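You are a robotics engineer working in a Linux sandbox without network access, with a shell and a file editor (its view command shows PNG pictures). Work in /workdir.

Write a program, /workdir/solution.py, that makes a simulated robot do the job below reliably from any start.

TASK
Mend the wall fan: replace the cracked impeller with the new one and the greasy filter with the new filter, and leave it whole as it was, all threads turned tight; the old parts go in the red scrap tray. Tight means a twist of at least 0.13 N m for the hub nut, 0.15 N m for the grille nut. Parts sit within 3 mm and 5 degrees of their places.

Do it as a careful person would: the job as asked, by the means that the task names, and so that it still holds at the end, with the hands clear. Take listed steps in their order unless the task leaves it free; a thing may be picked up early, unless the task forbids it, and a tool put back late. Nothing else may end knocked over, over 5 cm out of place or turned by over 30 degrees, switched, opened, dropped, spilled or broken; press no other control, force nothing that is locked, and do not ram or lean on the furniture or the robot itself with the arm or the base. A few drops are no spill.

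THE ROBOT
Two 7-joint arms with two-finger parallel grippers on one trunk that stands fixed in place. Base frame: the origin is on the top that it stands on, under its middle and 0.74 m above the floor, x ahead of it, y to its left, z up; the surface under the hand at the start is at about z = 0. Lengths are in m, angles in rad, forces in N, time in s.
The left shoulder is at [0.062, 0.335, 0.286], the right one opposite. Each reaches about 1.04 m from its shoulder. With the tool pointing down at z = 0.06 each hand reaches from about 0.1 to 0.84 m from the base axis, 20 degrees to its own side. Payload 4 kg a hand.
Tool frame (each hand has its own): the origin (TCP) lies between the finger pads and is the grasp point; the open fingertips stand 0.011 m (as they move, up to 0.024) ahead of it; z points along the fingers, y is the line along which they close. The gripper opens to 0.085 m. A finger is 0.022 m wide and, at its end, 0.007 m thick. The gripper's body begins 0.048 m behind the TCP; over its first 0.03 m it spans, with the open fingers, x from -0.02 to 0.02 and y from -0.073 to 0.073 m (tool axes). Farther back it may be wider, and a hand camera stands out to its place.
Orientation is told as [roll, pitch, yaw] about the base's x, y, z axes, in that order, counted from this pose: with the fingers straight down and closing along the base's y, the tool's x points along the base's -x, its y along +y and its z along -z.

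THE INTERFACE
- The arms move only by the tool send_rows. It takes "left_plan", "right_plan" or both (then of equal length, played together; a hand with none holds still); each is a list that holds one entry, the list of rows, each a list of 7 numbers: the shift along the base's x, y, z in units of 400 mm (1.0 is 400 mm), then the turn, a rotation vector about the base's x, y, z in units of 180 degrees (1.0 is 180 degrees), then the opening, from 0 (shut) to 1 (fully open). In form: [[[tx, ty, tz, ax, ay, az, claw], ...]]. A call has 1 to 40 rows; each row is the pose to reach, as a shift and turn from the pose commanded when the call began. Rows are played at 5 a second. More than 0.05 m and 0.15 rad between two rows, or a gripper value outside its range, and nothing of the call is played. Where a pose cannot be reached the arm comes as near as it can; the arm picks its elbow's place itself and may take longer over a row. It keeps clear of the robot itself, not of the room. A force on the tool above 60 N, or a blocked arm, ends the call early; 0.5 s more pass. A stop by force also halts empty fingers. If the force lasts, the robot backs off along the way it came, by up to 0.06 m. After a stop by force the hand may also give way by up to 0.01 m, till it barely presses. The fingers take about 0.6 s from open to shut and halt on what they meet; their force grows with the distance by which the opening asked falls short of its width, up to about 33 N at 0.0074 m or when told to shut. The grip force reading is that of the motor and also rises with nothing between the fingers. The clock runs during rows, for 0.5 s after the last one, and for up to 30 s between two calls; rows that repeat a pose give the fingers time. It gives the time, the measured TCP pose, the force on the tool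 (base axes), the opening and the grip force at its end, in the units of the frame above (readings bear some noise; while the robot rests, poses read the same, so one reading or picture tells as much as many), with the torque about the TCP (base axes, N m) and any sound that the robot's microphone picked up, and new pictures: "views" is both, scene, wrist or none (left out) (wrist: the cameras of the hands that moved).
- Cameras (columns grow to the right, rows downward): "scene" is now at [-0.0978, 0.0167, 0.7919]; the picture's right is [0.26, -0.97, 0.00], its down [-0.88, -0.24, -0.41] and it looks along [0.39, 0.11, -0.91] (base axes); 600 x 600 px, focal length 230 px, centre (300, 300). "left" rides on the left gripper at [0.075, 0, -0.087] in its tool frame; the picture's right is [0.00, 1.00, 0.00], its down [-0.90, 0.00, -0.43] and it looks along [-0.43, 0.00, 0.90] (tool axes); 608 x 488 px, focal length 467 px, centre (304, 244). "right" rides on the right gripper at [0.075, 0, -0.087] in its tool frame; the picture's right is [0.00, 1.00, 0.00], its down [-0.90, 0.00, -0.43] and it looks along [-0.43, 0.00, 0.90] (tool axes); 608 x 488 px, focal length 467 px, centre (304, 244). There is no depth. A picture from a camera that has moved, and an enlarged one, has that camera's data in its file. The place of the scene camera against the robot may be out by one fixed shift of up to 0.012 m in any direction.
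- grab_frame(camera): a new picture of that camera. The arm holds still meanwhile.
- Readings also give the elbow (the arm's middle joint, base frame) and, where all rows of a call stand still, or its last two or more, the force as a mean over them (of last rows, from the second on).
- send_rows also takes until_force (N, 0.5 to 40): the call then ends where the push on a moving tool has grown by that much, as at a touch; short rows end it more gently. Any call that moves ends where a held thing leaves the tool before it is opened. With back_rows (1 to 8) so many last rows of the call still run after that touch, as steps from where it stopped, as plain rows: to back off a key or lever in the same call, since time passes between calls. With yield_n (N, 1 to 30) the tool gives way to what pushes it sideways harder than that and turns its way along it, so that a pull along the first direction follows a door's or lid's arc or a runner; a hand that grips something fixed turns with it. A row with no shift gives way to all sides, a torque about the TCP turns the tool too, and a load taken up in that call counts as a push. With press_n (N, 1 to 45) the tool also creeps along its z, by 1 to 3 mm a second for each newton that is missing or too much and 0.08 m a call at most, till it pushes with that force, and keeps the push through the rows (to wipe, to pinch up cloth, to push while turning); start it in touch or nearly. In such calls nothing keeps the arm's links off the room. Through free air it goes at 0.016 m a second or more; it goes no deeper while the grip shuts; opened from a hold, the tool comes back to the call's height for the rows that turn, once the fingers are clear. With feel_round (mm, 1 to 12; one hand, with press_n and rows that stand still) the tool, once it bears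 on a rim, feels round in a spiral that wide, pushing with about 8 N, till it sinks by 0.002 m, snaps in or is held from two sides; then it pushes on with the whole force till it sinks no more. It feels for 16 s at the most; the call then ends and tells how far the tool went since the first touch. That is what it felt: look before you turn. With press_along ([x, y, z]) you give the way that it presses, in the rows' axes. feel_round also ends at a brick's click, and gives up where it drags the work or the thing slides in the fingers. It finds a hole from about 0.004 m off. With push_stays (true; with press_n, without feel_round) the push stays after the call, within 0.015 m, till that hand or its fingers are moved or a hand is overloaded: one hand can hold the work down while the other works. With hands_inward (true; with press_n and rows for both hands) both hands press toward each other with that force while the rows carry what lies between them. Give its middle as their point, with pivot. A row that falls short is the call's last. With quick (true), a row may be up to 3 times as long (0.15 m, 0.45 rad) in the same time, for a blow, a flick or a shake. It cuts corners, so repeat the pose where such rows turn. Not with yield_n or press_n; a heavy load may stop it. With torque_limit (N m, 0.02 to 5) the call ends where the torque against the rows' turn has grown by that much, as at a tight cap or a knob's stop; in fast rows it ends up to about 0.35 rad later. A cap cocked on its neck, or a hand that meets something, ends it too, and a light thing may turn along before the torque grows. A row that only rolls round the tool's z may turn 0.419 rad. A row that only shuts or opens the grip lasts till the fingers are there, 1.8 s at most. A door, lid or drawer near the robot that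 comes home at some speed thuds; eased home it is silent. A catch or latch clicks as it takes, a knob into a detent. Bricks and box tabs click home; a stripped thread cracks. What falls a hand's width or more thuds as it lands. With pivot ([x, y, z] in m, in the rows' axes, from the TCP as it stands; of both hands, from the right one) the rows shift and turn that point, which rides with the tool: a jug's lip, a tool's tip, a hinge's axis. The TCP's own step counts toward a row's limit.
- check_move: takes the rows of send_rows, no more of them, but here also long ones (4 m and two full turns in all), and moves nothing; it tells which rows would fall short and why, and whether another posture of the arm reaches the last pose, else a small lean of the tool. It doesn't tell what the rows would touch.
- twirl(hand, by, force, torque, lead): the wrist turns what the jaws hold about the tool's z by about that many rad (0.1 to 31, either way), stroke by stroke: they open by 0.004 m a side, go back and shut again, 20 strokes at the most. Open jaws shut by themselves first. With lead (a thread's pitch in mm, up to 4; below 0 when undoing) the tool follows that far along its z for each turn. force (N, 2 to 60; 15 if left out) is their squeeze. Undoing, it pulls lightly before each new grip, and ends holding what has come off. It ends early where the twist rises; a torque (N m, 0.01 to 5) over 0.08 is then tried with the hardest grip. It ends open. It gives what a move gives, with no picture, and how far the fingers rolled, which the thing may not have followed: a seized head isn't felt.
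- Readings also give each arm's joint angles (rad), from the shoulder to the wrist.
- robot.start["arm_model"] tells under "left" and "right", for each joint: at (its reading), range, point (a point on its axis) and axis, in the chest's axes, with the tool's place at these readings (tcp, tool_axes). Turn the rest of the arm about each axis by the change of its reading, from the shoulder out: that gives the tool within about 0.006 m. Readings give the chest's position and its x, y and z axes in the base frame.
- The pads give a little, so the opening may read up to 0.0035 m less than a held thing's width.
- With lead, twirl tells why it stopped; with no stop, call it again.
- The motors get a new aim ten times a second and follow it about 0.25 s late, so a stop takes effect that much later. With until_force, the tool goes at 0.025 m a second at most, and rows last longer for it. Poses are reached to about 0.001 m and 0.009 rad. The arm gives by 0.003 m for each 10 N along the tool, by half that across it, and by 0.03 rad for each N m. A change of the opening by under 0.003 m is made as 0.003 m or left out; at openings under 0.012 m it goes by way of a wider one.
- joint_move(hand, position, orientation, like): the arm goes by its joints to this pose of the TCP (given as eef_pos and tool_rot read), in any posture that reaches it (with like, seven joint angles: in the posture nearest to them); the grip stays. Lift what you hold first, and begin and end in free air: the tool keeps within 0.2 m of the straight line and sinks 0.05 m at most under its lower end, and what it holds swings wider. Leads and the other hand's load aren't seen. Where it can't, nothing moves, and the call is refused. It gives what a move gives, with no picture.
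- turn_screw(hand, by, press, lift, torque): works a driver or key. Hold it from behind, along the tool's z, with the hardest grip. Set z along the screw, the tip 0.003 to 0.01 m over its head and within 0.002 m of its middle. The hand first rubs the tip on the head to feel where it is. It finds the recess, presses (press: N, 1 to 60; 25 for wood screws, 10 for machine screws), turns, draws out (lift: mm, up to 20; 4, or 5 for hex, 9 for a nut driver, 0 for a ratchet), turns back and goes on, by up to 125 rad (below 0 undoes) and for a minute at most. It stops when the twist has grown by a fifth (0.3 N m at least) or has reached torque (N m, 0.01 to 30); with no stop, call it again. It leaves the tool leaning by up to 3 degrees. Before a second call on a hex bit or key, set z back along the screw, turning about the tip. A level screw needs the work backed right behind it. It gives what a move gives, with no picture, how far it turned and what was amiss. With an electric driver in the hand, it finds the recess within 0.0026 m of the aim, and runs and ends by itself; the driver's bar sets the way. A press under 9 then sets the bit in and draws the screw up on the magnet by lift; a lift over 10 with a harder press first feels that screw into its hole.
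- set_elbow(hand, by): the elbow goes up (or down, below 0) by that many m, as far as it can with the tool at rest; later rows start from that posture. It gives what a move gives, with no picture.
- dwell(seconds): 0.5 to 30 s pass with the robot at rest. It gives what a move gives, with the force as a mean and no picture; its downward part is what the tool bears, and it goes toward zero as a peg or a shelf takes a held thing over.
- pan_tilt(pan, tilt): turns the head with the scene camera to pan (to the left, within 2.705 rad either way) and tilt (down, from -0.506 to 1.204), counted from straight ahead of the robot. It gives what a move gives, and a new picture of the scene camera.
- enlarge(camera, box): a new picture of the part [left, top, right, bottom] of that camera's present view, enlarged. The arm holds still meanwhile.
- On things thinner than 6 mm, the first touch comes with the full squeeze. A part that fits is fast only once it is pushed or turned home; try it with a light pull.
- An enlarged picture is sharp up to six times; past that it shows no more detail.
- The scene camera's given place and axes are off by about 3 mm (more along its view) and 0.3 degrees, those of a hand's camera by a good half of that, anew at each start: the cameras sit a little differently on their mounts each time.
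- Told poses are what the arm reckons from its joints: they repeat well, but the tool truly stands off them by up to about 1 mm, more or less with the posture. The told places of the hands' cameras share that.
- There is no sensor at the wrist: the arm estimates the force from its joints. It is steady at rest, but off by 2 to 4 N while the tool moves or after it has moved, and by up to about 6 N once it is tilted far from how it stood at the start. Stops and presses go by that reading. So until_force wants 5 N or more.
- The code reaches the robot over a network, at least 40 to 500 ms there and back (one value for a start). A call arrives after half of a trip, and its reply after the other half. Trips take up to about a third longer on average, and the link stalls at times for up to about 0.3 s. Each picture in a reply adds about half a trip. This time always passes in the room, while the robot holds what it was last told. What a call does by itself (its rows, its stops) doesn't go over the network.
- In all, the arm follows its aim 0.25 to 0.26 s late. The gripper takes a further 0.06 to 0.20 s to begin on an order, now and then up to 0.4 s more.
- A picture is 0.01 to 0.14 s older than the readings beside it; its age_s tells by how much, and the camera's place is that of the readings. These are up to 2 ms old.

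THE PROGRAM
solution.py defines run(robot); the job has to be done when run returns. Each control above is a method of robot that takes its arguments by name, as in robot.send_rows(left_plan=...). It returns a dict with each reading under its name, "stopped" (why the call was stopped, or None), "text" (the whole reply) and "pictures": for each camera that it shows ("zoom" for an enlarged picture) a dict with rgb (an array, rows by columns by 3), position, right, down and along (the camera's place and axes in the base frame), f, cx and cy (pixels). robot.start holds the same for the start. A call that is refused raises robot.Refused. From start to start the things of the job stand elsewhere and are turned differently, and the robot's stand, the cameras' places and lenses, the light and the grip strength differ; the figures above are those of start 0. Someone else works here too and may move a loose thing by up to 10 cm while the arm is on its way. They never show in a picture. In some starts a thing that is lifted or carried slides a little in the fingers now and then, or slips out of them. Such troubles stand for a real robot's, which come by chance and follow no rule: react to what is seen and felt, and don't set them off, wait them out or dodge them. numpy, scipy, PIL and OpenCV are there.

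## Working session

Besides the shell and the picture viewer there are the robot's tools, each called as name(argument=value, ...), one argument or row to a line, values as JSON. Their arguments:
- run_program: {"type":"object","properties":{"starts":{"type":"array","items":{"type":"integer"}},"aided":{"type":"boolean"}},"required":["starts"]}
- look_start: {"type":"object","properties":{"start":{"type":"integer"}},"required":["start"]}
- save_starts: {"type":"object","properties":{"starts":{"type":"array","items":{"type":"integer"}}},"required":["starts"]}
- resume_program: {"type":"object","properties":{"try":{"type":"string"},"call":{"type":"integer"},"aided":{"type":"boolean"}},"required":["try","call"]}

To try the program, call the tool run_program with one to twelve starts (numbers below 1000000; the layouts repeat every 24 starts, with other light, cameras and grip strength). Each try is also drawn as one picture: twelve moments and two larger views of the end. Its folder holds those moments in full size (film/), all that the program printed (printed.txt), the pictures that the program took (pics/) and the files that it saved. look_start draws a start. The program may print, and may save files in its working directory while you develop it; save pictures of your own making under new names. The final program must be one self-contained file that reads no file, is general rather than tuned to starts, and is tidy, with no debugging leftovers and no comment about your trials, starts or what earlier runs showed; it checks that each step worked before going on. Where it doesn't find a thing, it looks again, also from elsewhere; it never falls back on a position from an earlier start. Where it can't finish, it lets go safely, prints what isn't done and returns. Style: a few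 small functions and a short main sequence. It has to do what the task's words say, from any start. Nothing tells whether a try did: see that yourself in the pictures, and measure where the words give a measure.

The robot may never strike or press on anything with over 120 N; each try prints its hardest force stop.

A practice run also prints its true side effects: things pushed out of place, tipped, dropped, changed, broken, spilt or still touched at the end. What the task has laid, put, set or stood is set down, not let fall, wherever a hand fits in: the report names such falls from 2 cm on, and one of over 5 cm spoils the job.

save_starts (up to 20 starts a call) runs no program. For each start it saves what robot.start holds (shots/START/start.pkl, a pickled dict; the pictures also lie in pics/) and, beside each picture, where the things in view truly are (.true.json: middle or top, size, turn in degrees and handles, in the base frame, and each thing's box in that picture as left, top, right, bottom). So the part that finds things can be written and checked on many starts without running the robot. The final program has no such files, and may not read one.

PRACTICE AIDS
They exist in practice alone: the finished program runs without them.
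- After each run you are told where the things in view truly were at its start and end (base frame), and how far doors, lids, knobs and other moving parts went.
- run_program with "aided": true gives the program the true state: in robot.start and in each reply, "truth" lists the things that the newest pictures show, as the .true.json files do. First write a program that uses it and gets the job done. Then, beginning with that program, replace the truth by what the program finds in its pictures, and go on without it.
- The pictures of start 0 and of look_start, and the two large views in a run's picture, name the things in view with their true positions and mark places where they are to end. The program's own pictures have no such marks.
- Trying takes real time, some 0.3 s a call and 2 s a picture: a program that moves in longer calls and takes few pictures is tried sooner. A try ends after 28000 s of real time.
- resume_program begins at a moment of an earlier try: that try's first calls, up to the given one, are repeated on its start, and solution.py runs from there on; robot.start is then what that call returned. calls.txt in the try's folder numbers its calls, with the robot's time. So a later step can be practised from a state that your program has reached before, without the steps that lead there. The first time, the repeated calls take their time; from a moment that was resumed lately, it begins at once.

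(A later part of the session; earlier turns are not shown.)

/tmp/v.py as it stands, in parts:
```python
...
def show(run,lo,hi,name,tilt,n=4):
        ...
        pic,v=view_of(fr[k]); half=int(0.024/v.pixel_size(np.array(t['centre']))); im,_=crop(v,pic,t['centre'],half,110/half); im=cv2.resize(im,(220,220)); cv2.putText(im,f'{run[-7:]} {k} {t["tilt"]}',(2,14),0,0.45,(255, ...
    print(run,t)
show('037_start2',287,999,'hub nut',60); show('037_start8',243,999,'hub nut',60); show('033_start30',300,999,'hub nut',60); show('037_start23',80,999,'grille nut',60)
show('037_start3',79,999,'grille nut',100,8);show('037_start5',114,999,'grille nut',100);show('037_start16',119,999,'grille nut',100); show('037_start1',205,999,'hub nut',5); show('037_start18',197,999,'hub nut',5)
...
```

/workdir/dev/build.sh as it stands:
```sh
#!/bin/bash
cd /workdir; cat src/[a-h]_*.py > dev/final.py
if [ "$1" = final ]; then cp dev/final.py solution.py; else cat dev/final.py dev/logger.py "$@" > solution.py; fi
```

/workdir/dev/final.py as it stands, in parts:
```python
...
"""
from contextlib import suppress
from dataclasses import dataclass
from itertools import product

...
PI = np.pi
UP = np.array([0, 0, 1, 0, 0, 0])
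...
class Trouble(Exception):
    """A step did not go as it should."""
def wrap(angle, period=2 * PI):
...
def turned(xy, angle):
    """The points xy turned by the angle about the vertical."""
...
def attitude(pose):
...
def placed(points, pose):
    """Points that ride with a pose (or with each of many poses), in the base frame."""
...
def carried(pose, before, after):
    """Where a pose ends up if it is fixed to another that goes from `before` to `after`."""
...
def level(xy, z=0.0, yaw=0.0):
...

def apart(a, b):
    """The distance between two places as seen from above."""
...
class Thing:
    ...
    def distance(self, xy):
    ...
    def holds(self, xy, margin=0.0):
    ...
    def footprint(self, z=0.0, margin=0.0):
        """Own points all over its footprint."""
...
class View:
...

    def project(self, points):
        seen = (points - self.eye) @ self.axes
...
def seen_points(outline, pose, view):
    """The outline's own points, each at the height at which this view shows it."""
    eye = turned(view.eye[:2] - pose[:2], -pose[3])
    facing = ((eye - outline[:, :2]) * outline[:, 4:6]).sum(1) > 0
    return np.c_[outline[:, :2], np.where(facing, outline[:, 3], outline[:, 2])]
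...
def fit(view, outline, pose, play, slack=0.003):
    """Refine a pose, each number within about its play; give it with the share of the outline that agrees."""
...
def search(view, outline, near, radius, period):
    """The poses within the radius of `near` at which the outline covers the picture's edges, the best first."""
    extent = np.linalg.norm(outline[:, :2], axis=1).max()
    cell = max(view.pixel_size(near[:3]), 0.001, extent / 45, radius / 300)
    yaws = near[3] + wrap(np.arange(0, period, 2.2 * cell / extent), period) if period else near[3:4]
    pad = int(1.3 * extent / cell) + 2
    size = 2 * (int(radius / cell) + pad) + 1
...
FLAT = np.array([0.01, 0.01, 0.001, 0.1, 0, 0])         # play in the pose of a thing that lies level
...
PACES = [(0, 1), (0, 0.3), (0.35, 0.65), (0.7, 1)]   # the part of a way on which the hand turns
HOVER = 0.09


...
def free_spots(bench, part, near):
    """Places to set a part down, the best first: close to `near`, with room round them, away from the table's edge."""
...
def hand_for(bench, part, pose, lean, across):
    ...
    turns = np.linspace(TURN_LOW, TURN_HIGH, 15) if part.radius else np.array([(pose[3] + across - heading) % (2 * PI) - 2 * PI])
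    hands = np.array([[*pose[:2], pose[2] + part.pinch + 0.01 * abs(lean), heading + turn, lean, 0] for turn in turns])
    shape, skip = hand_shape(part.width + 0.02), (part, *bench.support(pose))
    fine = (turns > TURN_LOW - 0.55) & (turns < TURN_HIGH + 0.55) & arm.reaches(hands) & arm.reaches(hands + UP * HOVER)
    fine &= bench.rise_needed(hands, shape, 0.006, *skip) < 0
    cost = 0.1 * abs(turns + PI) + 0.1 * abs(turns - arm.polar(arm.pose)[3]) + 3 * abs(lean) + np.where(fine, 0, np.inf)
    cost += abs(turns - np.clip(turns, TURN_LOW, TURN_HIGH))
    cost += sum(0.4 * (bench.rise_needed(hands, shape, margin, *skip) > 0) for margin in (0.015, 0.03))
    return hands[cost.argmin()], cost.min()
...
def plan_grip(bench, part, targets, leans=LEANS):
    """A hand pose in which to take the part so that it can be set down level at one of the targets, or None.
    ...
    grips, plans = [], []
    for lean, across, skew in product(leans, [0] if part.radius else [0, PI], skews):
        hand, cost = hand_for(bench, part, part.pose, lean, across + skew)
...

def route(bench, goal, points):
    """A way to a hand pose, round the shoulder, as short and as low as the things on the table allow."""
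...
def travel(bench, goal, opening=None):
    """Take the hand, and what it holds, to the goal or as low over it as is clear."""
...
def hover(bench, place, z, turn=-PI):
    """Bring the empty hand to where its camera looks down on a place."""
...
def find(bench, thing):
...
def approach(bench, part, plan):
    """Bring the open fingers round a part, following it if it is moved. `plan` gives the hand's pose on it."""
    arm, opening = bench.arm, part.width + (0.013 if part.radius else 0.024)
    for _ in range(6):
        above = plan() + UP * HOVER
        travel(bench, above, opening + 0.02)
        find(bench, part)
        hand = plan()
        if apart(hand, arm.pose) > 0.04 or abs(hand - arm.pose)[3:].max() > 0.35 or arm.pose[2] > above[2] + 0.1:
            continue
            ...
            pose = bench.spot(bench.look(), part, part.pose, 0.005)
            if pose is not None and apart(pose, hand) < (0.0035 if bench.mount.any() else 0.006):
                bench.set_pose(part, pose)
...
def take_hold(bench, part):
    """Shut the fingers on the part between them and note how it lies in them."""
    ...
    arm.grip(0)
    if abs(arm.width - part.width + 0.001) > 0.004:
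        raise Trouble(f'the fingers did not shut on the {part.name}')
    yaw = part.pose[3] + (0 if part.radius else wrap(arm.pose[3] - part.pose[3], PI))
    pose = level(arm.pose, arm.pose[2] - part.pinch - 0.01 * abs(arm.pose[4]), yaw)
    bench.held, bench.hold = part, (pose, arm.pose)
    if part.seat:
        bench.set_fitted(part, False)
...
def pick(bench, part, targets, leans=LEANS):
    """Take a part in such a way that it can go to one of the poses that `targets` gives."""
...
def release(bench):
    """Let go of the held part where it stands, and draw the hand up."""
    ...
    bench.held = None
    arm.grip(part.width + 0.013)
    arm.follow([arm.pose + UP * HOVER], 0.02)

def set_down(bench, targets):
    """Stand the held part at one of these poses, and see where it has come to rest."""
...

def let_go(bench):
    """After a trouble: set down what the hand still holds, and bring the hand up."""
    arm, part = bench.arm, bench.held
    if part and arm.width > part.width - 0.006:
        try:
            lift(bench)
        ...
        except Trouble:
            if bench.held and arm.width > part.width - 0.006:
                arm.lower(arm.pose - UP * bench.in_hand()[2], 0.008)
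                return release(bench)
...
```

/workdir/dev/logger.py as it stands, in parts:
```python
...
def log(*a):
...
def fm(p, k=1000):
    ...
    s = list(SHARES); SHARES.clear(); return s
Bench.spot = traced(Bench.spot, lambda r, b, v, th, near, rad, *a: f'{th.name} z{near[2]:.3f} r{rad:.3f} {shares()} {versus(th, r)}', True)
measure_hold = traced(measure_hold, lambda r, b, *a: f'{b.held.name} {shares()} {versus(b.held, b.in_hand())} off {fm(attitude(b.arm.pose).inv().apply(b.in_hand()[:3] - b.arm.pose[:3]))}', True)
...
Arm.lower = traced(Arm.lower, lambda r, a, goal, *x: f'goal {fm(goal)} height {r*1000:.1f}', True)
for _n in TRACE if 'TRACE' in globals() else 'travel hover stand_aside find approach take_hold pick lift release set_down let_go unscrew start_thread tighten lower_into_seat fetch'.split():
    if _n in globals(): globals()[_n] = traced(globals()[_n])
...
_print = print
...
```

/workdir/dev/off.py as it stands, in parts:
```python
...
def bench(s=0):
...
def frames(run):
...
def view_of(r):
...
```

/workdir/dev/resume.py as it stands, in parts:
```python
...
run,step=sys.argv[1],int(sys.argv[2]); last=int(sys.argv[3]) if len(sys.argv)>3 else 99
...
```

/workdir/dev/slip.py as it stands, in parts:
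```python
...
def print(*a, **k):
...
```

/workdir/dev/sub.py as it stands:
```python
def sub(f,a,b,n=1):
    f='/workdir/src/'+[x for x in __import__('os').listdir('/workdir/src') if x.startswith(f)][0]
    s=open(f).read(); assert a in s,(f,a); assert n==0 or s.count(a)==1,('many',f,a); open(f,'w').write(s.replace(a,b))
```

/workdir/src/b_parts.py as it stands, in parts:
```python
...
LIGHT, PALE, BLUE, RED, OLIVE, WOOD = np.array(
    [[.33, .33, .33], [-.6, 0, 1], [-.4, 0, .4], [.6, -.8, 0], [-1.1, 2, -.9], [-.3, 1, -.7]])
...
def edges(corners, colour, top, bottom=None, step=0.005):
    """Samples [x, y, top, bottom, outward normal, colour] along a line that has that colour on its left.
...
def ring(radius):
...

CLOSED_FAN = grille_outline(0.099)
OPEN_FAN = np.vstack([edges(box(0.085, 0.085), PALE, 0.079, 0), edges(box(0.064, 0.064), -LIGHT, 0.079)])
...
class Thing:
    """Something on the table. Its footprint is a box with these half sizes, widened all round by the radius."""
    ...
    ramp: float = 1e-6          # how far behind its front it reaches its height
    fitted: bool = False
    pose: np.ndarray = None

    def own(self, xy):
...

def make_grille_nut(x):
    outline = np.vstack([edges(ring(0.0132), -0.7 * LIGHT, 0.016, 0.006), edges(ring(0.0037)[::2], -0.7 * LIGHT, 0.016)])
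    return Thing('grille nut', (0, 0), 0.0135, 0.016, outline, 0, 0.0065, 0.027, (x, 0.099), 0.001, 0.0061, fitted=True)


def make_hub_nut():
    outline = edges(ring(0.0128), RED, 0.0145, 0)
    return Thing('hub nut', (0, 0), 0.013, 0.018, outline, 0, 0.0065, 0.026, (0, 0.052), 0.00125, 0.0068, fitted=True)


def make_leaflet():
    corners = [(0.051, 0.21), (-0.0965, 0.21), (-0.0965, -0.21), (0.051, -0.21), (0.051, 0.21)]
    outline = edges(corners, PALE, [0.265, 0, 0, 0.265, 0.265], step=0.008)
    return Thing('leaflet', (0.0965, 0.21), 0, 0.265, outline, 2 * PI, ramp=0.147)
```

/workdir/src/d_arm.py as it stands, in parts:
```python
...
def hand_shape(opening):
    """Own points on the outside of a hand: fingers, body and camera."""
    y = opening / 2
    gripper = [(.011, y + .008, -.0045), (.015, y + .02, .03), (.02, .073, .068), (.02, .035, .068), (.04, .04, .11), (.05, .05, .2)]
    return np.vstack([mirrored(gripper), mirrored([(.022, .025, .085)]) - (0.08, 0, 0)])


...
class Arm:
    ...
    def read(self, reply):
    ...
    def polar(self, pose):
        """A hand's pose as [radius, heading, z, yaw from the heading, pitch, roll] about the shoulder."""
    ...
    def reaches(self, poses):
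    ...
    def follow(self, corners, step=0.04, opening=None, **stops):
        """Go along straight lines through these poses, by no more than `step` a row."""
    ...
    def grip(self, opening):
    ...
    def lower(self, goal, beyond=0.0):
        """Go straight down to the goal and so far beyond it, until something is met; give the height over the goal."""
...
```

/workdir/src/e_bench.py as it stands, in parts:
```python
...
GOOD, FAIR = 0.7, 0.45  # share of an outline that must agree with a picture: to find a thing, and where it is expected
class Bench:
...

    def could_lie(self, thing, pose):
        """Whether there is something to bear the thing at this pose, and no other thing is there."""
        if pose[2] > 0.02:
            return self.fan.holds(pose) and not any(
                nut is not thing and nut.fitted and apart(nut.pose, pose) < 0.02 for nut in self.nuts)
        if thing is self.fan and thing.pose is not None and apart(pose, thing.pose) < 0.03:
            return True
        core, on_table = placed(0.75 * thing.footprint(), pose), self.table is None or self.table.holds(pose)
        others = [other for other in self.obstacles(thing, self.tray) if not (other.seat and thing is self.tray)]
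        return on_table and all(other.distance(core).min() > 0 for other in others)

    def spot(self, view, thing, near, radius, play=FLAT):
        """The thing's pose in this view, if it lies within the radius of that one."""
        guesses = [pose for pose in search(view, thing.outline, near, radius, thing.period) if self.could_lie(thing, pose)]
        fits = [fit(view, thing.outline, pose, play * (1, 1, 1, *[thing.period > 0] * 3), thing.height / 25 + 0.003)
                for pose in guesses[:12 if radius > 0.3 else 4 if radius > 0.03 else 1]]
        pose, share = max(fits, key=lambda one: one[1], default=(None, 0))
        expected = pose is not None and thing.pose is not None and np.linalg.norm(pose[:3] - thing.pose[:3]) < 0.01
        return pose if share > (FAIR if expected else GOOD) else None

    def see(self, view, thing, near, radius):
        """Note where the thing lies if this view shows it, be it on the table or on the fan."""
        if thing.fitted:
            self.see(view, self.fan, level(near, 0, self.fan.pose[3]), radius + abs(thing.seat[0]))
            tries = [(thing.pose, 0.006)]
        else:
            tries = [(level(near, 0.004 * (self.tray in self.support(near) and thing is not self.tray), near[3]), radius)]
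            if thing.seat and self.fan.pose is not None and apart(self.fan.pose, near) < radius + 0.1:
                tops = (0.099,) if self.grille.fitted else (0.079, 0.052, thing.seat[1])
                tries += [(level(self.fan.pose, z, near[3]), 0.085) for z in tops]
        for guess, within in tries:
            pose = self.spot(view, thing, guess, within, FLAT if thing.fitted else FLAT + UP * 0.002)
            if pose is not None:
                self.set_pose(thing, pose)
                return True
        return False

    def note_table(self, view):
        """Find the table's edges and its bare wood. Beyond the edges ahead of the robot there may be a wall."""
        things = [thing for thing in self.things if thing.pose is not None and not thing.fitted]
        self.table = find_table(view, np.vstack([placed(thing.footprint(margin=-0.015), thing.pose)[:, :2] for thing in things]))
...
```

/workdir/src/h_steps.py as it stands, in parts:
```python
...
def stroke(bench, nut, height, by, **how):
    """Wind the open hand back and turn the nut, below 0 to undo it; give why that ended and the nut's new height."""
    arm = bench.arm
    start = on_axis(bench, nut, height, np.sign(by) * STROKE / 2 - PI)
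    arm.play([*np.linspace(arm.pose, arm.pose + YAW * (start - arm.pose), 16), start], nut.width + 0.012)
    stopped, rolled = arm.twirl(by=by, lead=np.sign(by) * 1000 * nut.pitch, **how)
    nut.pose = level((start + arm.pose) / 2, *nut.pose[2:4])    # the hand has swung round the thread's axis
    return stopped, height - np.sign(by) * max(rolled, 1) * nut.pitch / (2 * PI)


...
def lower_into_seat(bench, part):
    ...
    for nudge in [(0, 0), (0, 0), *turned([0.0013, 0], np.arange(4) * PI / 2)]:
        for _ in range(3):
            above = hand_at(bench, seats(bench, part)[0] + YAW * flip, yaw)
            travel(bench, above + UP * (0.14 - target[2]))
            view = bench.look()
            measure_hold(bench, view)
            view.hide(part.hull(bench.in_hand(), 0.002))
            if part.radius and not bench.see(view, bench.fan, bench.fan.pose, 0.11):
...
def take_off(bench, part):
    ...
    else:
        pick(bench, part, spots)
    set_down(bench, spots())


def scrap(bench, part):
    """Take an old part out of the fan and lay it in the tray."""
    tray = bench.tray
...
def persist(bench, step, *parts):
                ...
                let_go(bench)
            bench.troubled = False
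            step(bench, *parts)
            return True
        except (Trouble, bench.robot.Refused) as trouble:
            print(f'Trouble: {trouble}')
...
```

View /tmp/a.png

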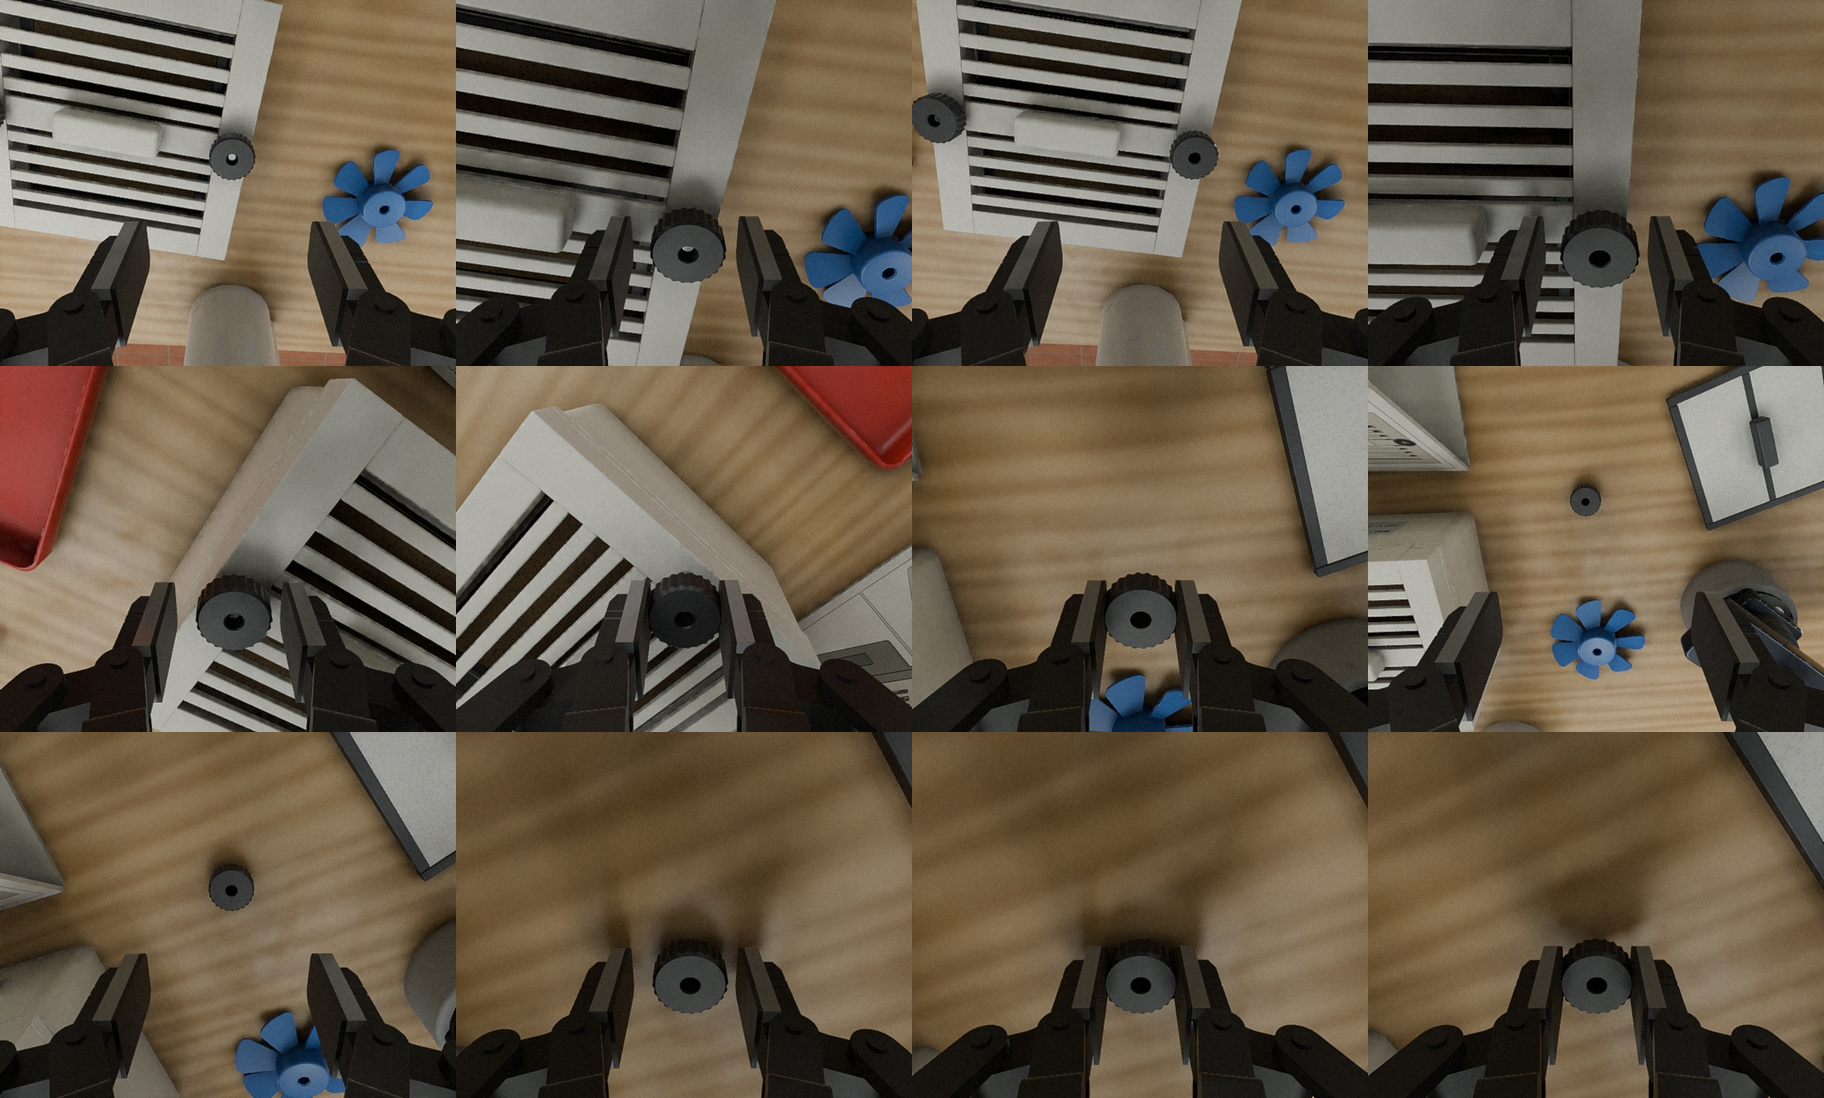

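```bash
cd /workdir && sed -i "s/^    print(run,t)$//; s/show('033_start30',300,999/show('033_start30',200,999/" /tmp/v.py && python3 /tmp/v.py
```

```text
(no output)
```

View /tmp/a.png

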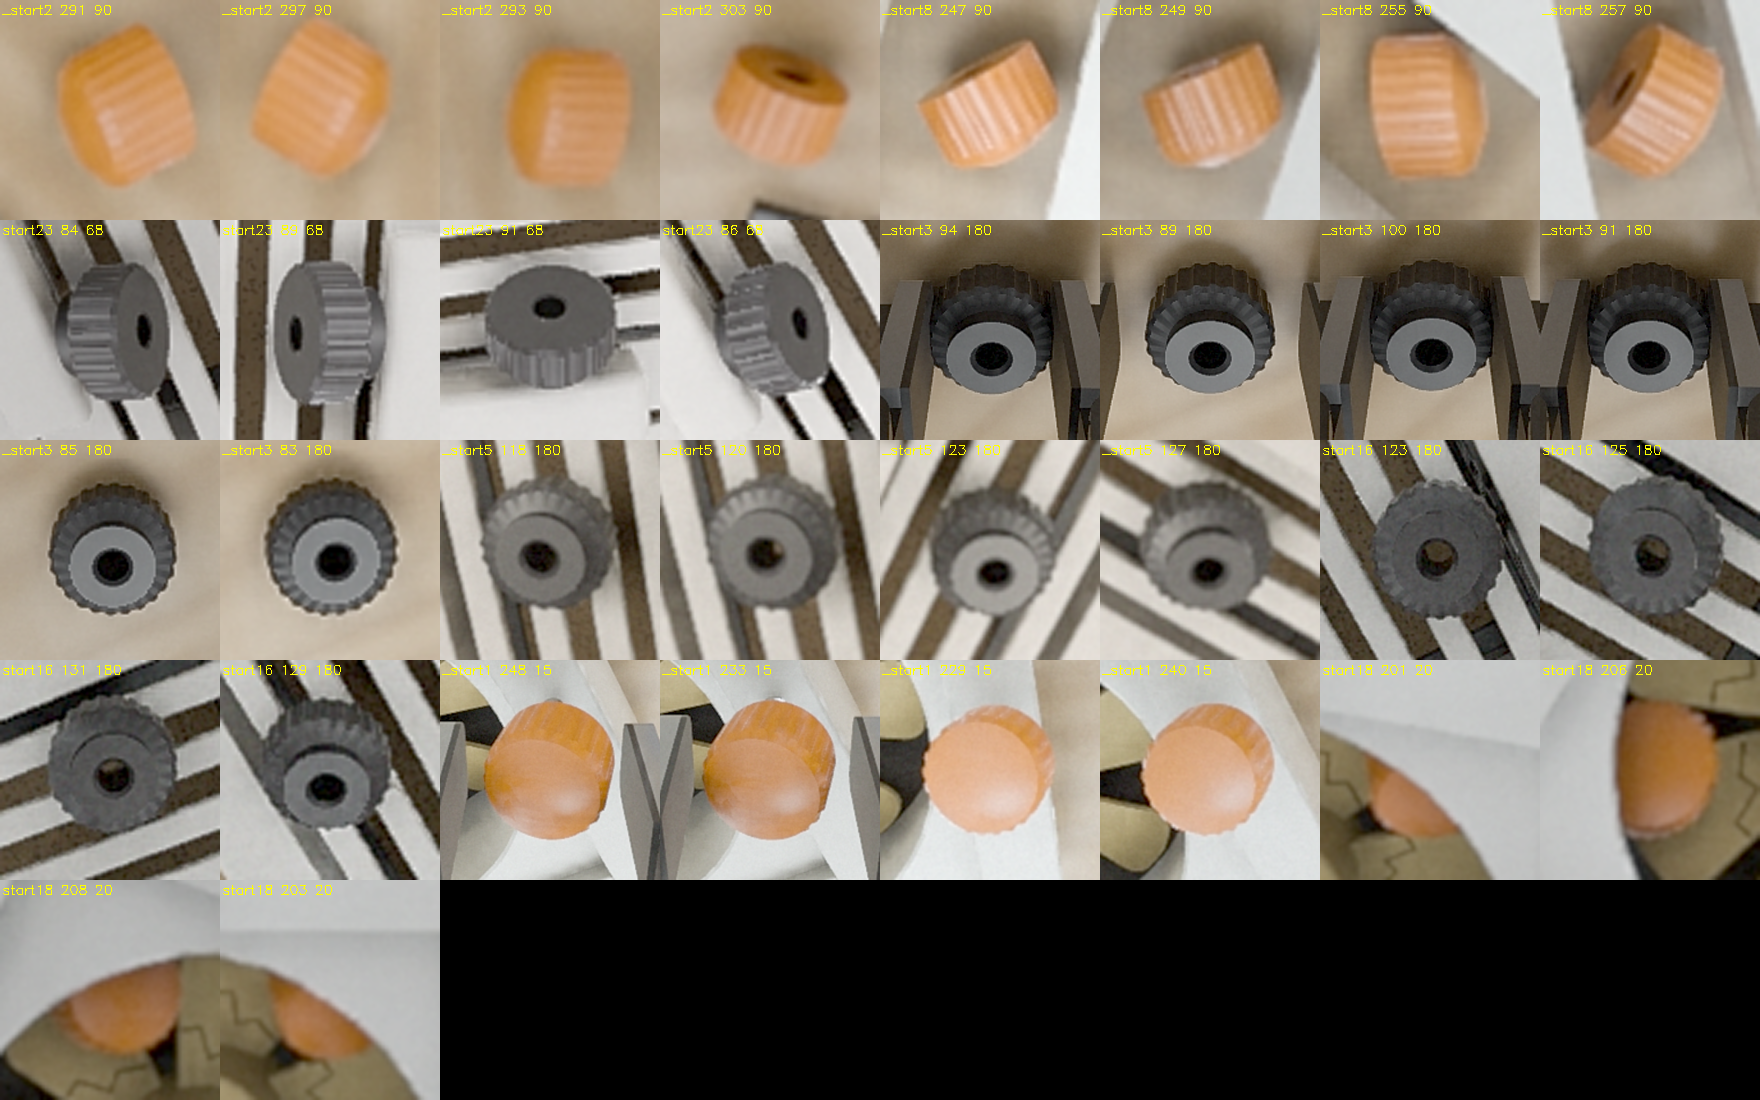

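```bash
cd /workdir && mkdir -p keep/src2 && cp src/* keep/src2/ && python3 - <<'E'
import sys; sys.path.insert(0,'dev')
from sub import sub
sub('a',"from contextlib import suppress\n","from contextlib import suppress\nfrom copy import copy\n")
sub('a','''def apart(a, b):''','''def levelled(pose):
    return level(pose, *pose[2:4])


def apart(a, b):''')
# ---- parts
sub('b','''CLOSED_FAN =''','''def side_outline(profile, colour):
    """Of a nut with these radii at these heights that lies on its side, its top toward x."""
    half = np.array([(z - 0.0114, -radius) for radius, z in profile])
    rows = edges(np.vstack([half, half[::-1] * (1, -1), half[:1]]), colour, 0, step=0.002)
    radii = np.interp(rows[:, 0], half[:, 0], -half[:, 1])
    rows[:, 2:4] = radii.max() + np.outer(np.sqrt(np.maximum(radii ** 2 - rows[:, 1] ** 2, 0.05 * radii ** 2)), (1, -1))
    return rows


CLOSED_FAN =''')
sub('b','''    fitted: bool = False
    pose: np.ndarray = None
''','''    lies: tuple = ()            # a nut's outlines when it stands, lies on its side and lies upside down
    lie: int = 0                # which of these it does
    fitted: bool = False
    pose: np.ndarray = None

    def set_lie(self, lie):
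        if self.lies:
            self.lie, self.outline, self.period = lie, self.lies[lie], 2 * PI * (lie == 1)
            self.half, self.radius = ((self.width / 2,) * 2, 0) if lie else ((0, 0), self.width / 2)

    def pinch_at(self, lean):
        """How high a leaning hand holds it, so that the lower corner of the fingertips stays clear."""
        return self.pinch + 0.011 * abs(np.sin(lean)) - 0.0045 * (1 - np.cos(lean))
''')
s=open('src/b_parts.py').read()
a=s.index('def make_grille_nut'); b=s.index('def make_leaflet')
s=s[:a]+'''def make_grille_nut(x):
    colour = -0.7 * LIGHT
    bore = edges(ring(0.0037)[::2], colour, 0.016)
    lies = (np.vstack([edges(ring(0.0132), colour, 0.016, 0.006), bore]),
            side_outline([(0.0085, 0), (0.0085, 0.004), (0.0132, 0.006), (0.0132, 0.016)], colour),
            np.vstack([edges(ring(0.0132), colour, 0.010, 0), bore]))
    return Thing('grille nut', (0, 0), 0.0135, 0.016, lies[0], 0, 0.0065, 0.027, (x, 0.099), 0.001, 0.0061, lies=lies, fitted=True)


def make_hub_nut():
    lies = (edges(ring(0.0128), RED, 0.0145, 0),
            side_outline([(0.0128, 0), (0.0128, 0.0135), (0.009, 0.0163), (0.004, 0.018)], RED),
            np.vstack([edges(ring(0.0128), RED, 0.018, 0.004), edges(ring(0.004)[::2], -LIGHT, 0.018)]))
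    return Thing('hub nut', (0, 0), 0.013, 0.018, lies[0], 0, 0.0065, 0.026, (0, 0.052), 0.00125, 0.0068, lies=lies, fitted=True)


'''+s[b:]
open('src/b_parts.py','w').write(s)
# ---- seeing
sub('c','''    def project(self, points):''','''    def moved(self, before, after):
        """This view, with its camera fixed to a pose that goes from `before` to `after`."""
        view, turn = copy(self), attitude(after) * attitude(before).inv()
        view.eye, view.axes = after[:3] + turn.apply(self.eye - before[:3]), turn.as_matrix() @ self.axes
        return view

    def project(self, points):''')
sub('c',"    eye = turned(view.eye[:2] - pose[:2], -pose[3])\n","    eye = attitude(pose).inv().apply(view.eye - pose[:3])[:2]\n")
sub('c','''the best first."""
    extent''','''the best first."""
    if near[4:].any():
        flat = levelled(near)
        return [carried(pose, flat, near) for pose in search(view.moved(near, flat), outline, flat, radius, period)]
    extent''')
E
cat > /tmp/v.py <<'E'
import sys; sys.path.insert(0,'/workdir/dev')
exec(open('/workdir/dev/off.py').read())
b=bench(0)
def test(run,lo,hi,th,tilt,z,n=5):
    fr=frames(run); c=[]
    for k,r in fr.items():
        if lo<k<hi and r['cam']==['left'] and r['file']:
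            for t in r['truth'] or []:
                if t['name']==th.name and 'centre' in t and tilt[0]<=t['tilt']<=tilt[1]: c.append((np.linalg.norm(np.array(r['position'][0])-t['centre']),k,t))
    for d,k,t in sorted(c,key=lambda x:x[:2])[:n]:
        pic,v=view_of(fr[k]); out=[]
        for lie in range(3):
            th.set_lie(lie); near=level(t['centre'],z); t0=time.time()
            fits=[fit(v,th.outline,p,(FLAT+UP*.002)*(1,1,1,*[th.period>0]*3),0.0036) for p in search(v,th.outline,near,0.06,th.period)[:3]]
            p,s=max(fits,key=lambda f:f[1],default=(near,0)); out.append(f'{s:.2f} d{apart(p,near)*1000:.0f} z{(p[2]-z)*1000:.0f}'+(f' y{p[3]:.2f}' if lie==1 else ''))
        e=v.eye-t['centre']; print(run,k,f'd{d:.2f} inc{np.degrees(np.arctan2(np.hypot(*e[:2]),e[2])):.0f} az{np.arctan2(e[1],e[0]):.1f}',' | '.join(out))
test('037_start2',287,999,b.hub_nut,(60,120),0); test('037_start8',243,999,b.hub_nut,(60,120),0); test('037_start23',80,999,b.nuts[0],(60,100),0.099)
test('037_start3',79,999,b.nuts[0],(100,180),0,8);test('037_start5',114,999,b.nuts[0],(100,180),.099);test('037_start16',119,999,b.nuts[0],(100,180),.099); test('037_start1',205,999,b.hub_nut,(5,30),.099)
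E
dev/build.sh final; python3 /tmp/v.py
```

```text
037_start2 291 d0.31 inc19 az1.2 0.44 d7 z-1 | 0.98 d2 z3 y1.88 | 0.29 d5 z-1
037_start2 297 d0.37 inc19 az2.8 0.53 d4 z-0 | 1.00 d2 z2 y1.88 | 0.43 d55 z-2
037_start2 293 d0.38 inc22 az1.3 0.59 d8 z-1 | 0.93 d2 z3 y1.88 | 0.49 d56 z-2
037_start2 303 d0.39 inc24 az-0.9 0.62 d2 z-1 | 0.93 d2 z2 y1.86 | 0.29 d9 z0
037_start2 301 d0.41 inc31 az1.2 0.00 d44 z0 | 0.86 d2 z-0 y2.12 | 0.25 d34 z-0
037_start8 247 d0.30 inc11 az-0.1 0.42 d2 z-0 | 0.83 d3 z1 y-2.42 | 0.17 d19 z-0
037_start8 249 d0.36 inc9 az0.1 0.42 d3 z1 | 0.77 d3 z-0 y-2.42 | 0.21 d18 z-0
037_start8 255 d0.37 inc15 az-1.9 0.53 d1 z-0 | 0.88 d4 z2 y-2.41 | 0.41 d1 z-1
037_start8 257 d0.37 inc18 az0.6 0.59 d2 z1 | 0.93 d3 z4 y-2.42 | 0.28 d19 z0
037_start8 253 d0.38 inc21 az-2.3 0.50 d1 z1 | 0.88 d4 z4 y-2.44 | 0.38 d1 z1
037_start23 84 d0.25 inc39 az1.0 0.31 d17 z2 | 0.50 d24 z-1 y-0.21 | 0.33 d8 z-1
037_start23 89 d0.26 inc7 az-1.5 0.37 d9 z-1 | 0.44 d23 z-0 y2.91 | 0.29 d9 z-1
037_start23 91 d0.28 inc25 az-0.0 0.44 d0 z-1 | 0.49 d6 z1 y-0.25 | 0.44 d7 z1
037_start23 86 d0.30 inc31 az1.0 0.31 d1 z-1 | 0.51 d11 z0 y-0.14 | 0.33 d21 z0
037_start23 95 d0.30 inc32 az-1.5 0.33 d9 z1 | 0.55 d19 z-2 y2.93 | 0.34 d9 z-0
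037_start3 94 d0.13 inc35 az-0.9 0.53 d0 z-2 | 0.41 d6 z4 y0.91 | 0.76 d0 z5
037_start3 89 d0.13 inc35 az-0.5 0.65 d0 z-3 | 0.52 d11 z5 y0.13 | 0.81 d0 z3
037_start3 100 d0.13 inc36 az-0.9 0.53 d1 z-2 | 0.29 d16 z7 y-2.72 | 0.76 d1 z4
037_start3 91 d0.13 inc35 az-0.5 0.50 d1 z-3 | 0.44 d13 z3 y-2.75 | 0.76 d0 z2
037_start3 85 d0.21 inc21 az-0.5 0.71 d1 z-2 | 0.44 d3 z-3 y2.02 | 0.98 d1 z4
037_start3 83 d0.31 inc18 az-0.1 0.77 d1 z-1 | 0.56 d3 z-1 y2.55 | 1.00 d1 z3
037_start5 118 d0.22 inc22 az0.4 0.43 d1 z-1 | 0.37 d23 z3 y-0.52 | 0.62 d1 z1
037_start5 120 d0.27 inc18 az0.3 0.54 d1 z0 | 0.54 d36 z-1 y-0.45 | 0.75 d1 z0
037_start5 123 d0.30 inc29 az-1.5 0.50 d1 z-0 | 0.43 d21 z-2 y-0.53 | 0.75 d2 z-1
037_start5 127 d0.31 inc32 az0.3 0.50 d2 z-3 | 0.53 d59 z-1 y-0.50 | 0.77 d2 z-2
037_start5 125 d0.33 inc37 az-0.8 0.39 d70 z-1 | 0.42 d44 z-1 y2.77 | 0.27 d60 z-1
037_start16 123 d0.20 inc10 az0.4 0.46 d1 z3 | 0.50 d24 z5 y-0.52 | 0.48 d1 z2
037_start16 125 d0.27 inc13 az-0.6 0.60 d2 z1 | 0.56 d24 z-1 y-0.50 | 0.45 d1 z2
037_start16 131 d0.27 inc16 az-0.8 0.60 d2 z-0 | 0.39 d22 z-4 y2.61 | 0.56 d1 z1
037_start16 129 d0.30 inc31 az-2.5 0.39 d2 z-0 | 0.53 d28 z0 y2.56 | 0.72 d1 z0
037_start16 133 d0.33 inc38 az0.5 0.46 d29 z-2 | 0.56 d8 z-1 y2.22 | 0.77 d1 z1
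037_start1 248 d0.11 inc37 az-0.5 0.78 d1 z0 | 0.55 d11 z5 y0.44 | 0.28 d36 z-1
037_start1 233 d0.11 inc37 az-0.5 0.70 d1 z-0 | 0.55 d12 z7 y0.41 | 0.47 d1 z-3
037_start1 229 d0.19 inc22 az-0.2 0.69 d1 z-2 | 0.60 d8 z3 y0.25 | 0.47 d1 z-3
037_start1 240 d0.19 inc23 az-0.6 0.65 d1 z-2 | 0.49 d65 z0 y-0.46 | 0.44 d1 z-1
037_start1 244 d0.19 inc22 az-0.6 0.66 d1 z-1 | 0.53 d8 z5 y0.03 | 0.46 d0 z-3
```

```bash
cd /workdir && python3 - <<'E'
import sys; sys.path.insert(0,'dev')
from sub import sub
s=open('src/e_bench.py').read()
a=s.index('    def could_lie'); b=s.index('    def note_table')
s=s[:a]+'''    def could_lie(self, thing, pose):
        """Whether there is something to bear the thing at this pose, and no other thing is there."""
        if thing is self.fan and thing.pose is not None and apart(pose, thing.pose) < 0.03:
            return True
        if any(nut is not thing and nut.fitted and np.linalg.norm(nut.pose[:3] - pose[:3]) < 0.03 for nut in self.nuts):
            return False
        if pose[2] > 0.012:
            points = placed(thing.footprint(), pose)
            return any(other.distance(points).min() < 0.01 and pose[2] - 0.03 < other.pose[2] + other.height < 0.15
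                       for other in self.obstacles(thing, *self.nuts, self.hub_nut))
        core, on_table = placed(0.75 * thing.footprint(), pose), self.table is None or self.table.holds(pose)
        others = [other for other in self.obstacles(thing, self.tray) if not (other.seat and thing is self.tray)]
        return on_table and all(other.distance(core).min() > 0 for other in others)

    def best_fit(self, view, thing, near, radius, play, slack=0.003):
        """The thing's likeliest pose within the radius of that one, and the share of its outline that agrees."""
        guesses = [pose for pose in search(view, thing.outline, near, radius, thing.period) if self.could_lie(thing, pose)]
        fits = [fit(view, thing.outline, pose, play * (1, 1, 1, *[thing.period > 0] * 3), thing.height / 25 + slack)
                for pose in guesses[:12 if radius > 0.3 else 4 if radius > 0.03 else 1]]
        pose, share = max(fits, key=lambda one: one[1], default=(None, 0))
        expected = pose is not None and thing.pose is not None and np.linalg.norm(pose[:3] - thing.pose[:3]) < 0.01
        return (pose, share) if share > (FAIR if expected else GOOD) else (None, 0)

    def spot(self, view, thing, near, radius, play=FLAT):
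        return self.best_fit(view, thing, near, radius, play)[0]

    def whereabouts(self, thing, near, radius):
        """Poses about which to search for a loose thing, each with a radius: on the table and on the fan."""
        tries = [(level(near, 0.004 * (self.tray in self.support(near) and thing is not self.tray), near[3]), radius)]
        if thing.seat and self.fan.pose is not None and apart(self.fan.pose, near) < radius + 0.1:
            tops = (0.099,) if self.grille.fitted else (0.099, 0.079, 0.052, thing.seat[1])
            tries += [(level(self.fan.pose, z, near[3]), 0.085) for z in tops]
        return tries

    def see(self, view, thing, near, radius):
        """Note where the thing lies if this view shows it."""
        if thing.fitted:
            self.see(view, self.fan, level(near, 0, self.fan.pose[3]), radius + abs(thing.seat[0]))
            poses = [self.spot(view, thing, thing.pose, 0.006)]
        elif self.troubled and thing.seat:
            poses = [self.spot_fallen(view, thing, near, radius)]
        else:
            poses = (self.spot(view, thing, *where, FLAT + UP * 0.002) for where in self.whereabouts(thing, near, radius))
        pose = next((pose for pose in poses if pose is not None), None)
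        if pose is not None:
            self.set_pose(thing, pose)
        return pose is not None

    def spot_fallen(self, view, part, near, radius):
        """The pose of a part that may have fallen: on other things, aslant or, if it is a nut, over."""
        tries, was = [(*where, FLAT + UP * 0.002) for where in self.whereabouts(part, near, radius)], part.lie
        if part.lies:
            tries += [(level(near, 0.02, near[3]), radius, FLAT + UP * 0.002)]
        found = []
        for lie in range(len(part.lies) or 1):
            part.set_lie(lie)
            found += [(*self.best_fit(view, part, *how), lie) for how in tries]
        pose, _, lie = max(found, key=lambda one: one[1])
        part.set_lie(was if pose is None else lie)
        return pose

'''+s[b:]
open('src/e_bench.py','w').write(s)

sub('d',"(.05, .05, .2)]","(.05, .05, .2), (.05, .05, .36)]")
sub('d',"""    gripper = [(.011, y + .008, -.0045), (.015, y + .02, .03), (.02, .073, .068), (.02, .035, .068), (.04, .04, .11), (.05, .05, .2), (.05, .05, .36)]
""","""    gripper = [(.011, y + .008, -.0045), (.015, y + .02, .03), (.02, .073, .068), (.02, .035, .068),
               (.04, .04, .11), (.05, .05, .2), (.05, .05, .36)]
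""")
sub('f','''    hands = np.array([[*pose[:2], pose[2] + part.pinch + 0.01 * abs(lean), heading + turn, lean, 0] for turn in turns])
''','''    hands = np.array([[*pose[:2], pose[2] + part.pinch_at(lean), heading + turn, lean, 0] for turn in turns])
    if part.pitch:      # a nut is taken with the edge of the pads, away from what the hand leans away from
        hands[:, :2] += turned([0.005 * np.sign(lean), 0], hands[:, 3])
    if pose[4:].any():
        hands = np.array([carried(hand, levelled(pose), pose) for hand in hands])
''')
sub('f','''    fine &= bench.rise_needed(hands, shape, 0.006, *skip) < 0
''','''    fine &= bench.rise_needed(hands, shape, 0.003, *skip) < 0
''')
sub('f',"sum(0.4 * (bench.rise_needed(hands, shape, margin, *skip) > 0) for margin in (0.015, 0.03))","sum(extra * (bench.rise_needed(hands, shape, margin, *skip) > 0) for margin, extra in CRAMPED)")
sub('f',"HOVER = 0.09\n","CRAMPED = [(0.006, 2), (0.015, 0.4), (0.03, 0.4)]    # what it costs to come closer to a thing than these margins\nTIPPING = np.linspace(1.05, 1.05 - PI / 2, 7)        # the leans of a hand that gives a nut a quarter turn\nHOVER = 0.09\n")
sub('f',"product(leans, [0] if part.radius else [0, PI], skews)","product(leans, [0] if part.radius else np.arange(0, 2 * PI, PI / 2 if part.lie else PI), skews)")
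sub('f','''def route(''','''def tipping_hands(bench, nut, pose):
    """The hand's poses for a quarter turn of a fallen nut at this pose; it leans across the arm, clear of the elbow."""
    heading = bench.arm.heading(pose)
    yaw = heading + (pose[3] - heading) % (2 * PI) - 2 * PI
    return np.array([[*pose[:2], nut.pinch_at(lean), yaw, lean, 0] for lean in TIPPING])


def can_tip(bench, nut, pose):
    arm, hands = bench.arm, tipping_hands(bench, nut, pose)
    across = 0.7 < abs(arm.polar(hands[0])[3] + PI) < 2.2 and arm.reaches(np.vstack([hands, hands + UP * HOVER])).all()
    return across and pose[2] < 0.008 and (bench.rise_needed(hands, hand_shape(0.05), 0.015, nut) < 0).all()


def route(''')
sub('g','''    arm, opening = bench.arm, part.width + (0.013 if part.radius else 0.024)
    for _ in range(6):
        above = plan() + UP * HOVER
        travel(bench, above, opening + 0.02)
        find(bench, part)
        hand = plan()
''','''    arm = bench.arm
    for _ in range(6):
        above, opening = plan() + UP * HOVER, part.width + (0.013 if part.radius else 0.024)
        travel(bench, above, opening + 0.02)
        find(bench, part)
        hand = plan()
''')
sub('g',"apart(pose, hand) < (0.0035","apart(pose, part.pose) < (0.0035")
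sub('g','''    if abs(arm.width - part.width + 0.001) > 0.004:
        raise Trouble(f'the fingers did not shut on the {part.name}')
    yaw = part.pose[3] + (0 if part.radius else wrap(arm.pose[3] - part.pose[3], PI))
    pose = level(arm.pose, arm.pose[2] - part.pinch - 0.01 * abs(arm.pose[4]), yaw)
    bench.held, bench.hold = part, (pose, arm.pose)
''','''    if abs(arm.width - part.width + 0.001) > 0.004 and not part.lie:
        raise Trouble(f'the fingers did not shut on the {part.name}')
    hand = carried(arm.pose, part.pose, levelled(part.pose))
    yaw = part.pose[3] + (wrap(hand[3] - part.pose[3], PI / 2) if part.period and not part.radius else 0)
    bench.held, bench.hold = part, (level(hand, hand[2] - part.pinch_at(hand[4]), yaw), hand)
''')
sub('g',"    arm.grip(part.width + 0.013)\n    arm.follow([arm.pose + UP * HOVER], 0.02)","    arm.grip(arm.width + 0.014)\n    arm.follow([arm.pose + UP * HOVER], 0.02)")
sub('g','''def let_go(bench):''','''def tip_over(bench, nut):
    """Give a fallen nut a quarter turn where it lies."""
    def plan():
        if not nut.lie or not can_tip(bench, nut, nut.pose):
            raise Trouble(f'the {nut.name} does not lie as it did')
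        return tipping_hands(bench, nut, nut.pose)[0]
    arm = bench.arm
    approach(bench, nut, plan)
    take_hold(bench, nut)
    hands = tipping_hands(bench, nut, arm.pose)
    arm.follow(hands + UP * 0.015, 0.01)
    nut.set_lie(nut.lie - 1)
    bench.hold = level(hands[-1], 0, hands[-1, 3]), hands[-1]
    arm.lower(hands[-1], 0.003)
    release(bench)
    hover(bench, nut.pose, 0.11)
    find(bench, nut)


def set_upright(bench, nut):
    """If a nut has fallen over, tip it back, at a place where there is room for that."""
    def spots():
        return [spot for spot in free_spots(bench, nut, nut.pose) if can_tip(bench, nut, spot)]
    for _ in range(6):
        if not nut.lie:
            return
        if can_tip(bench, nut, nut.pose):
            tip_over(bench, nut)
        else:
            pick(bench, nut, spots)
            set_down(bench, spots())
    raise Trouble(f'the {nut.name} does not stand up')


def let_go(bench):''')
sub('g',"    if part and arm.width > part.width - 0.006:\n","    if part and arm.width > part.width / 2:\n")
sub('g',"            if bench.held and arm.width > part.width - 0.006:\n","            if bench.held and arm.width > part.width / 2:\n")
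sub('h','''        pick(bench, part, spots)
    set_down(bench, spots())


def scrap''','''        pick(bench, part, spots)
    set_down(bench, spots())
    set_upright(bench, part)


def scrap''')
sub('h','''    for _ in range(3):
        if plan_grip(bench, part, seats(bench, part), [0]) is not None:
            return pick(bench, part, lambda: seats(bench, part), [0])
        pick(bench, part, lambda: free_spots(bench, part, bench.fan.pose))
        set_down(bench, [spot for spot in free_spots(bench, part, bench.fan.pose)])
''','''    def targets():
        return [] if part.lie or abs(part.pose[4:]).max() > 0.1 else seats(bench, part)
    for _ in range(3):
        set_upright(bench, part)
        if plan_grip(bench, part, targets(), [0]) is not None:
            return pick(bench, part, targets, [0])
        pick(bench, part, lambda: free_spots(bench, part, bench.fan.pose))
        set_down(bench, free_spots(bench, part, bench.fan.pose))
''')
sub('h','''            bench.troubled = False
            step(bench, *parts)
''','''            step(bench, *parts)
            bench.troubled = False
''')
E
cat > dev/tip.py <<'E'
# full cycle of quarter turns with pictures; replaces step TIPSTEP
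def shots(bench, nut, tag):
    for turn, z in ((-PI, 0.11), (-1.6, 0.11), (-4.4, 0.2), (-2.4, 0.26)):
        hover(bench, nut.pose, z, turn); v = bench.look(); was = nut.lie; out = []
        for lie in range(3):
            nut.set_lie(lie); near = level(nut.pose, 0, nut.pose[3])
            fits = [fit(v, nut.outline, p, (FLAT + UP * .002) * (1, 1, 1, *[nut.period > 0] * 3), 0.0036) for p in search(v, nut.outline, near, 0.04, nut.period)[:3]]
            p, s = max(fits, key=lambda f: f[1], default=(near, 0)); out.append(f'{s:.2f} z{p[2]*1000:.0f}' + (f' y{wrap(p[3]-nut.pose[3]):.2f}' if lie == 1 else ''))
        nut.set_lie(was); log('SHOT', tag, out, truth_of(nut))
def truth_of(nut):
    t = [t for t in SPY.truth or [] if t['name'] == nut.name and 'centre' in t]
    t = t and min(t, key=lambda t: apart(np.array(t['centre']), nut.pose))
    return t and (t['centre'], t['tilt'])
def cycle(bench, nut):
    arm = bench.arm
    nut.set_lie(2); spots = [s for s in free_spots(bench, nut, nut.pose) if can_tip(bench, nut, s)]; nut.set_lie(0)
    pick(bench, nut, lambda: spots[:1]); set_down(bench, spots[:1]); nut.pose[3] = spots[0][3]
    for k, after in enumerate((1, 2)):
        yaw = spots[0][3] if k == 0 else nut.pose[3] + PI
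        def plan():
            p = nut.pose.copy(); p[3] = yaw
            if k: p[:2] += turned([0.0088, 0], yaw)
            return tipping_hands(bench, nut, p)[0]
        approach(bench, nut, plan); take_hold(bench, nut)
        hands = tipping_hands(bench, nut, arm.pose); arm.follow(hands + UP * 0.015, 0.01)
        nut.set_lie(after); bench.hold = level(hands[-1], 0, hands[-1, 3] + PI * (k == 0)), hands[-1]
        arm.lower(hands[-1], 0.003); release(bench); hover(bench, nut.pose, 0.11); find(bench, nut)
        log('TIPPED', after, fm(nut.pose), truth_of(nut)); _print('tipped', after, truth_of(nut)); shots(bench, nut, after)
    bench.troubled = True; find(bench, nut)
    for _ in range(5):
        if not nut.lie: break
        if can_tip(bench, nut, nut.pose): tip_over(bench, nut)
        else:
            sp = lambda: [s for s in free_spots(bench, nut, nut.pose) if can_tip(bench, nut, s)]
            pick(bench, nut, sp); set_down(bench, sp())
        _print('back', nut.lie, truth_of(nut)); shots(bench, nut, nut.lie)
_take_off = take_off
def take_off(bench, part):
    _take_off(bench, part)
    if part.pitch: cycle(bench, part)
TRIES = 1
E
sed -i "s/'travel hover stand_aside/'tip_over set_upright travel hover stand_aside/; s/^Bench.spot = traced(Bench.spot, lambda r, b, v, th, near, rad, \*a: f'{th.name} z{near\[2\]:.3f} r{rad:.3f} {shares()} {versus(th, r)}', True)/Bench.spot = traced(Bench.spot, lambda r, b, v, th, near, rad, *a: f'{th.name} z{near[2]:.3f} r{rad:.3f} {shares()} {versus(th, r)}', True)\nBench.spot_fallen = traced(Bench.spot_fallen, lambda r, b, v, th, near, rad, *a: f'{th.name} lie {th.lie} r{rad:.3f} {sorted(shares())[::-1][:6]} {versus(th, r)}', True)/" dev/logger.py
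dev/build.sh final; timeout 500 python3 dev/mock.py 0 5 | cut -c1-150; python3 dev/resume.py 031_start2 3 3 dev/tip.py 2>&1; ls runs | grep 031 | tr '\n' ' '
```

```text
start 0 The fan is mended.
   calls 296 t 633 cpu 10 moved [ 0.14  0.17  0.   -1.57  0.    0.  ]
start 5 The fan is mended.
   calls 306 t 640 cpu 18 moved [ 0.29  0.34  0.   -2.84  0.    0.  ]
Traceback (most recent call last):
  File "/workdir/dev/resume.py", line 4, in <module>
    n,d=pickle.load(open(f'/workdir/runs/{run}/state{step}.pkl','rb'))
                    ~~~~^^^^^^^^^^^^^^^^^^^^^^^^^^^^^^^^^^^^^^^^^^^^^
FileNotFoundError: [Errno 2] No such file or directory: '/workdir/runs/031_start2/state3.pkl'
031_start13 031_start14 031_start15 031_start16 031_start17 031_start18 031_start19 031_start21 031_start23 031_start7 031_start8 031_start9 
```

```bash
cd /workdir && python3 dev/resume.py 037_start2 7 7 dev/tip.py; python3 dev/resume.py 037_start2 3 3 dev/tip.py
```

```text
call 163
call 40
```

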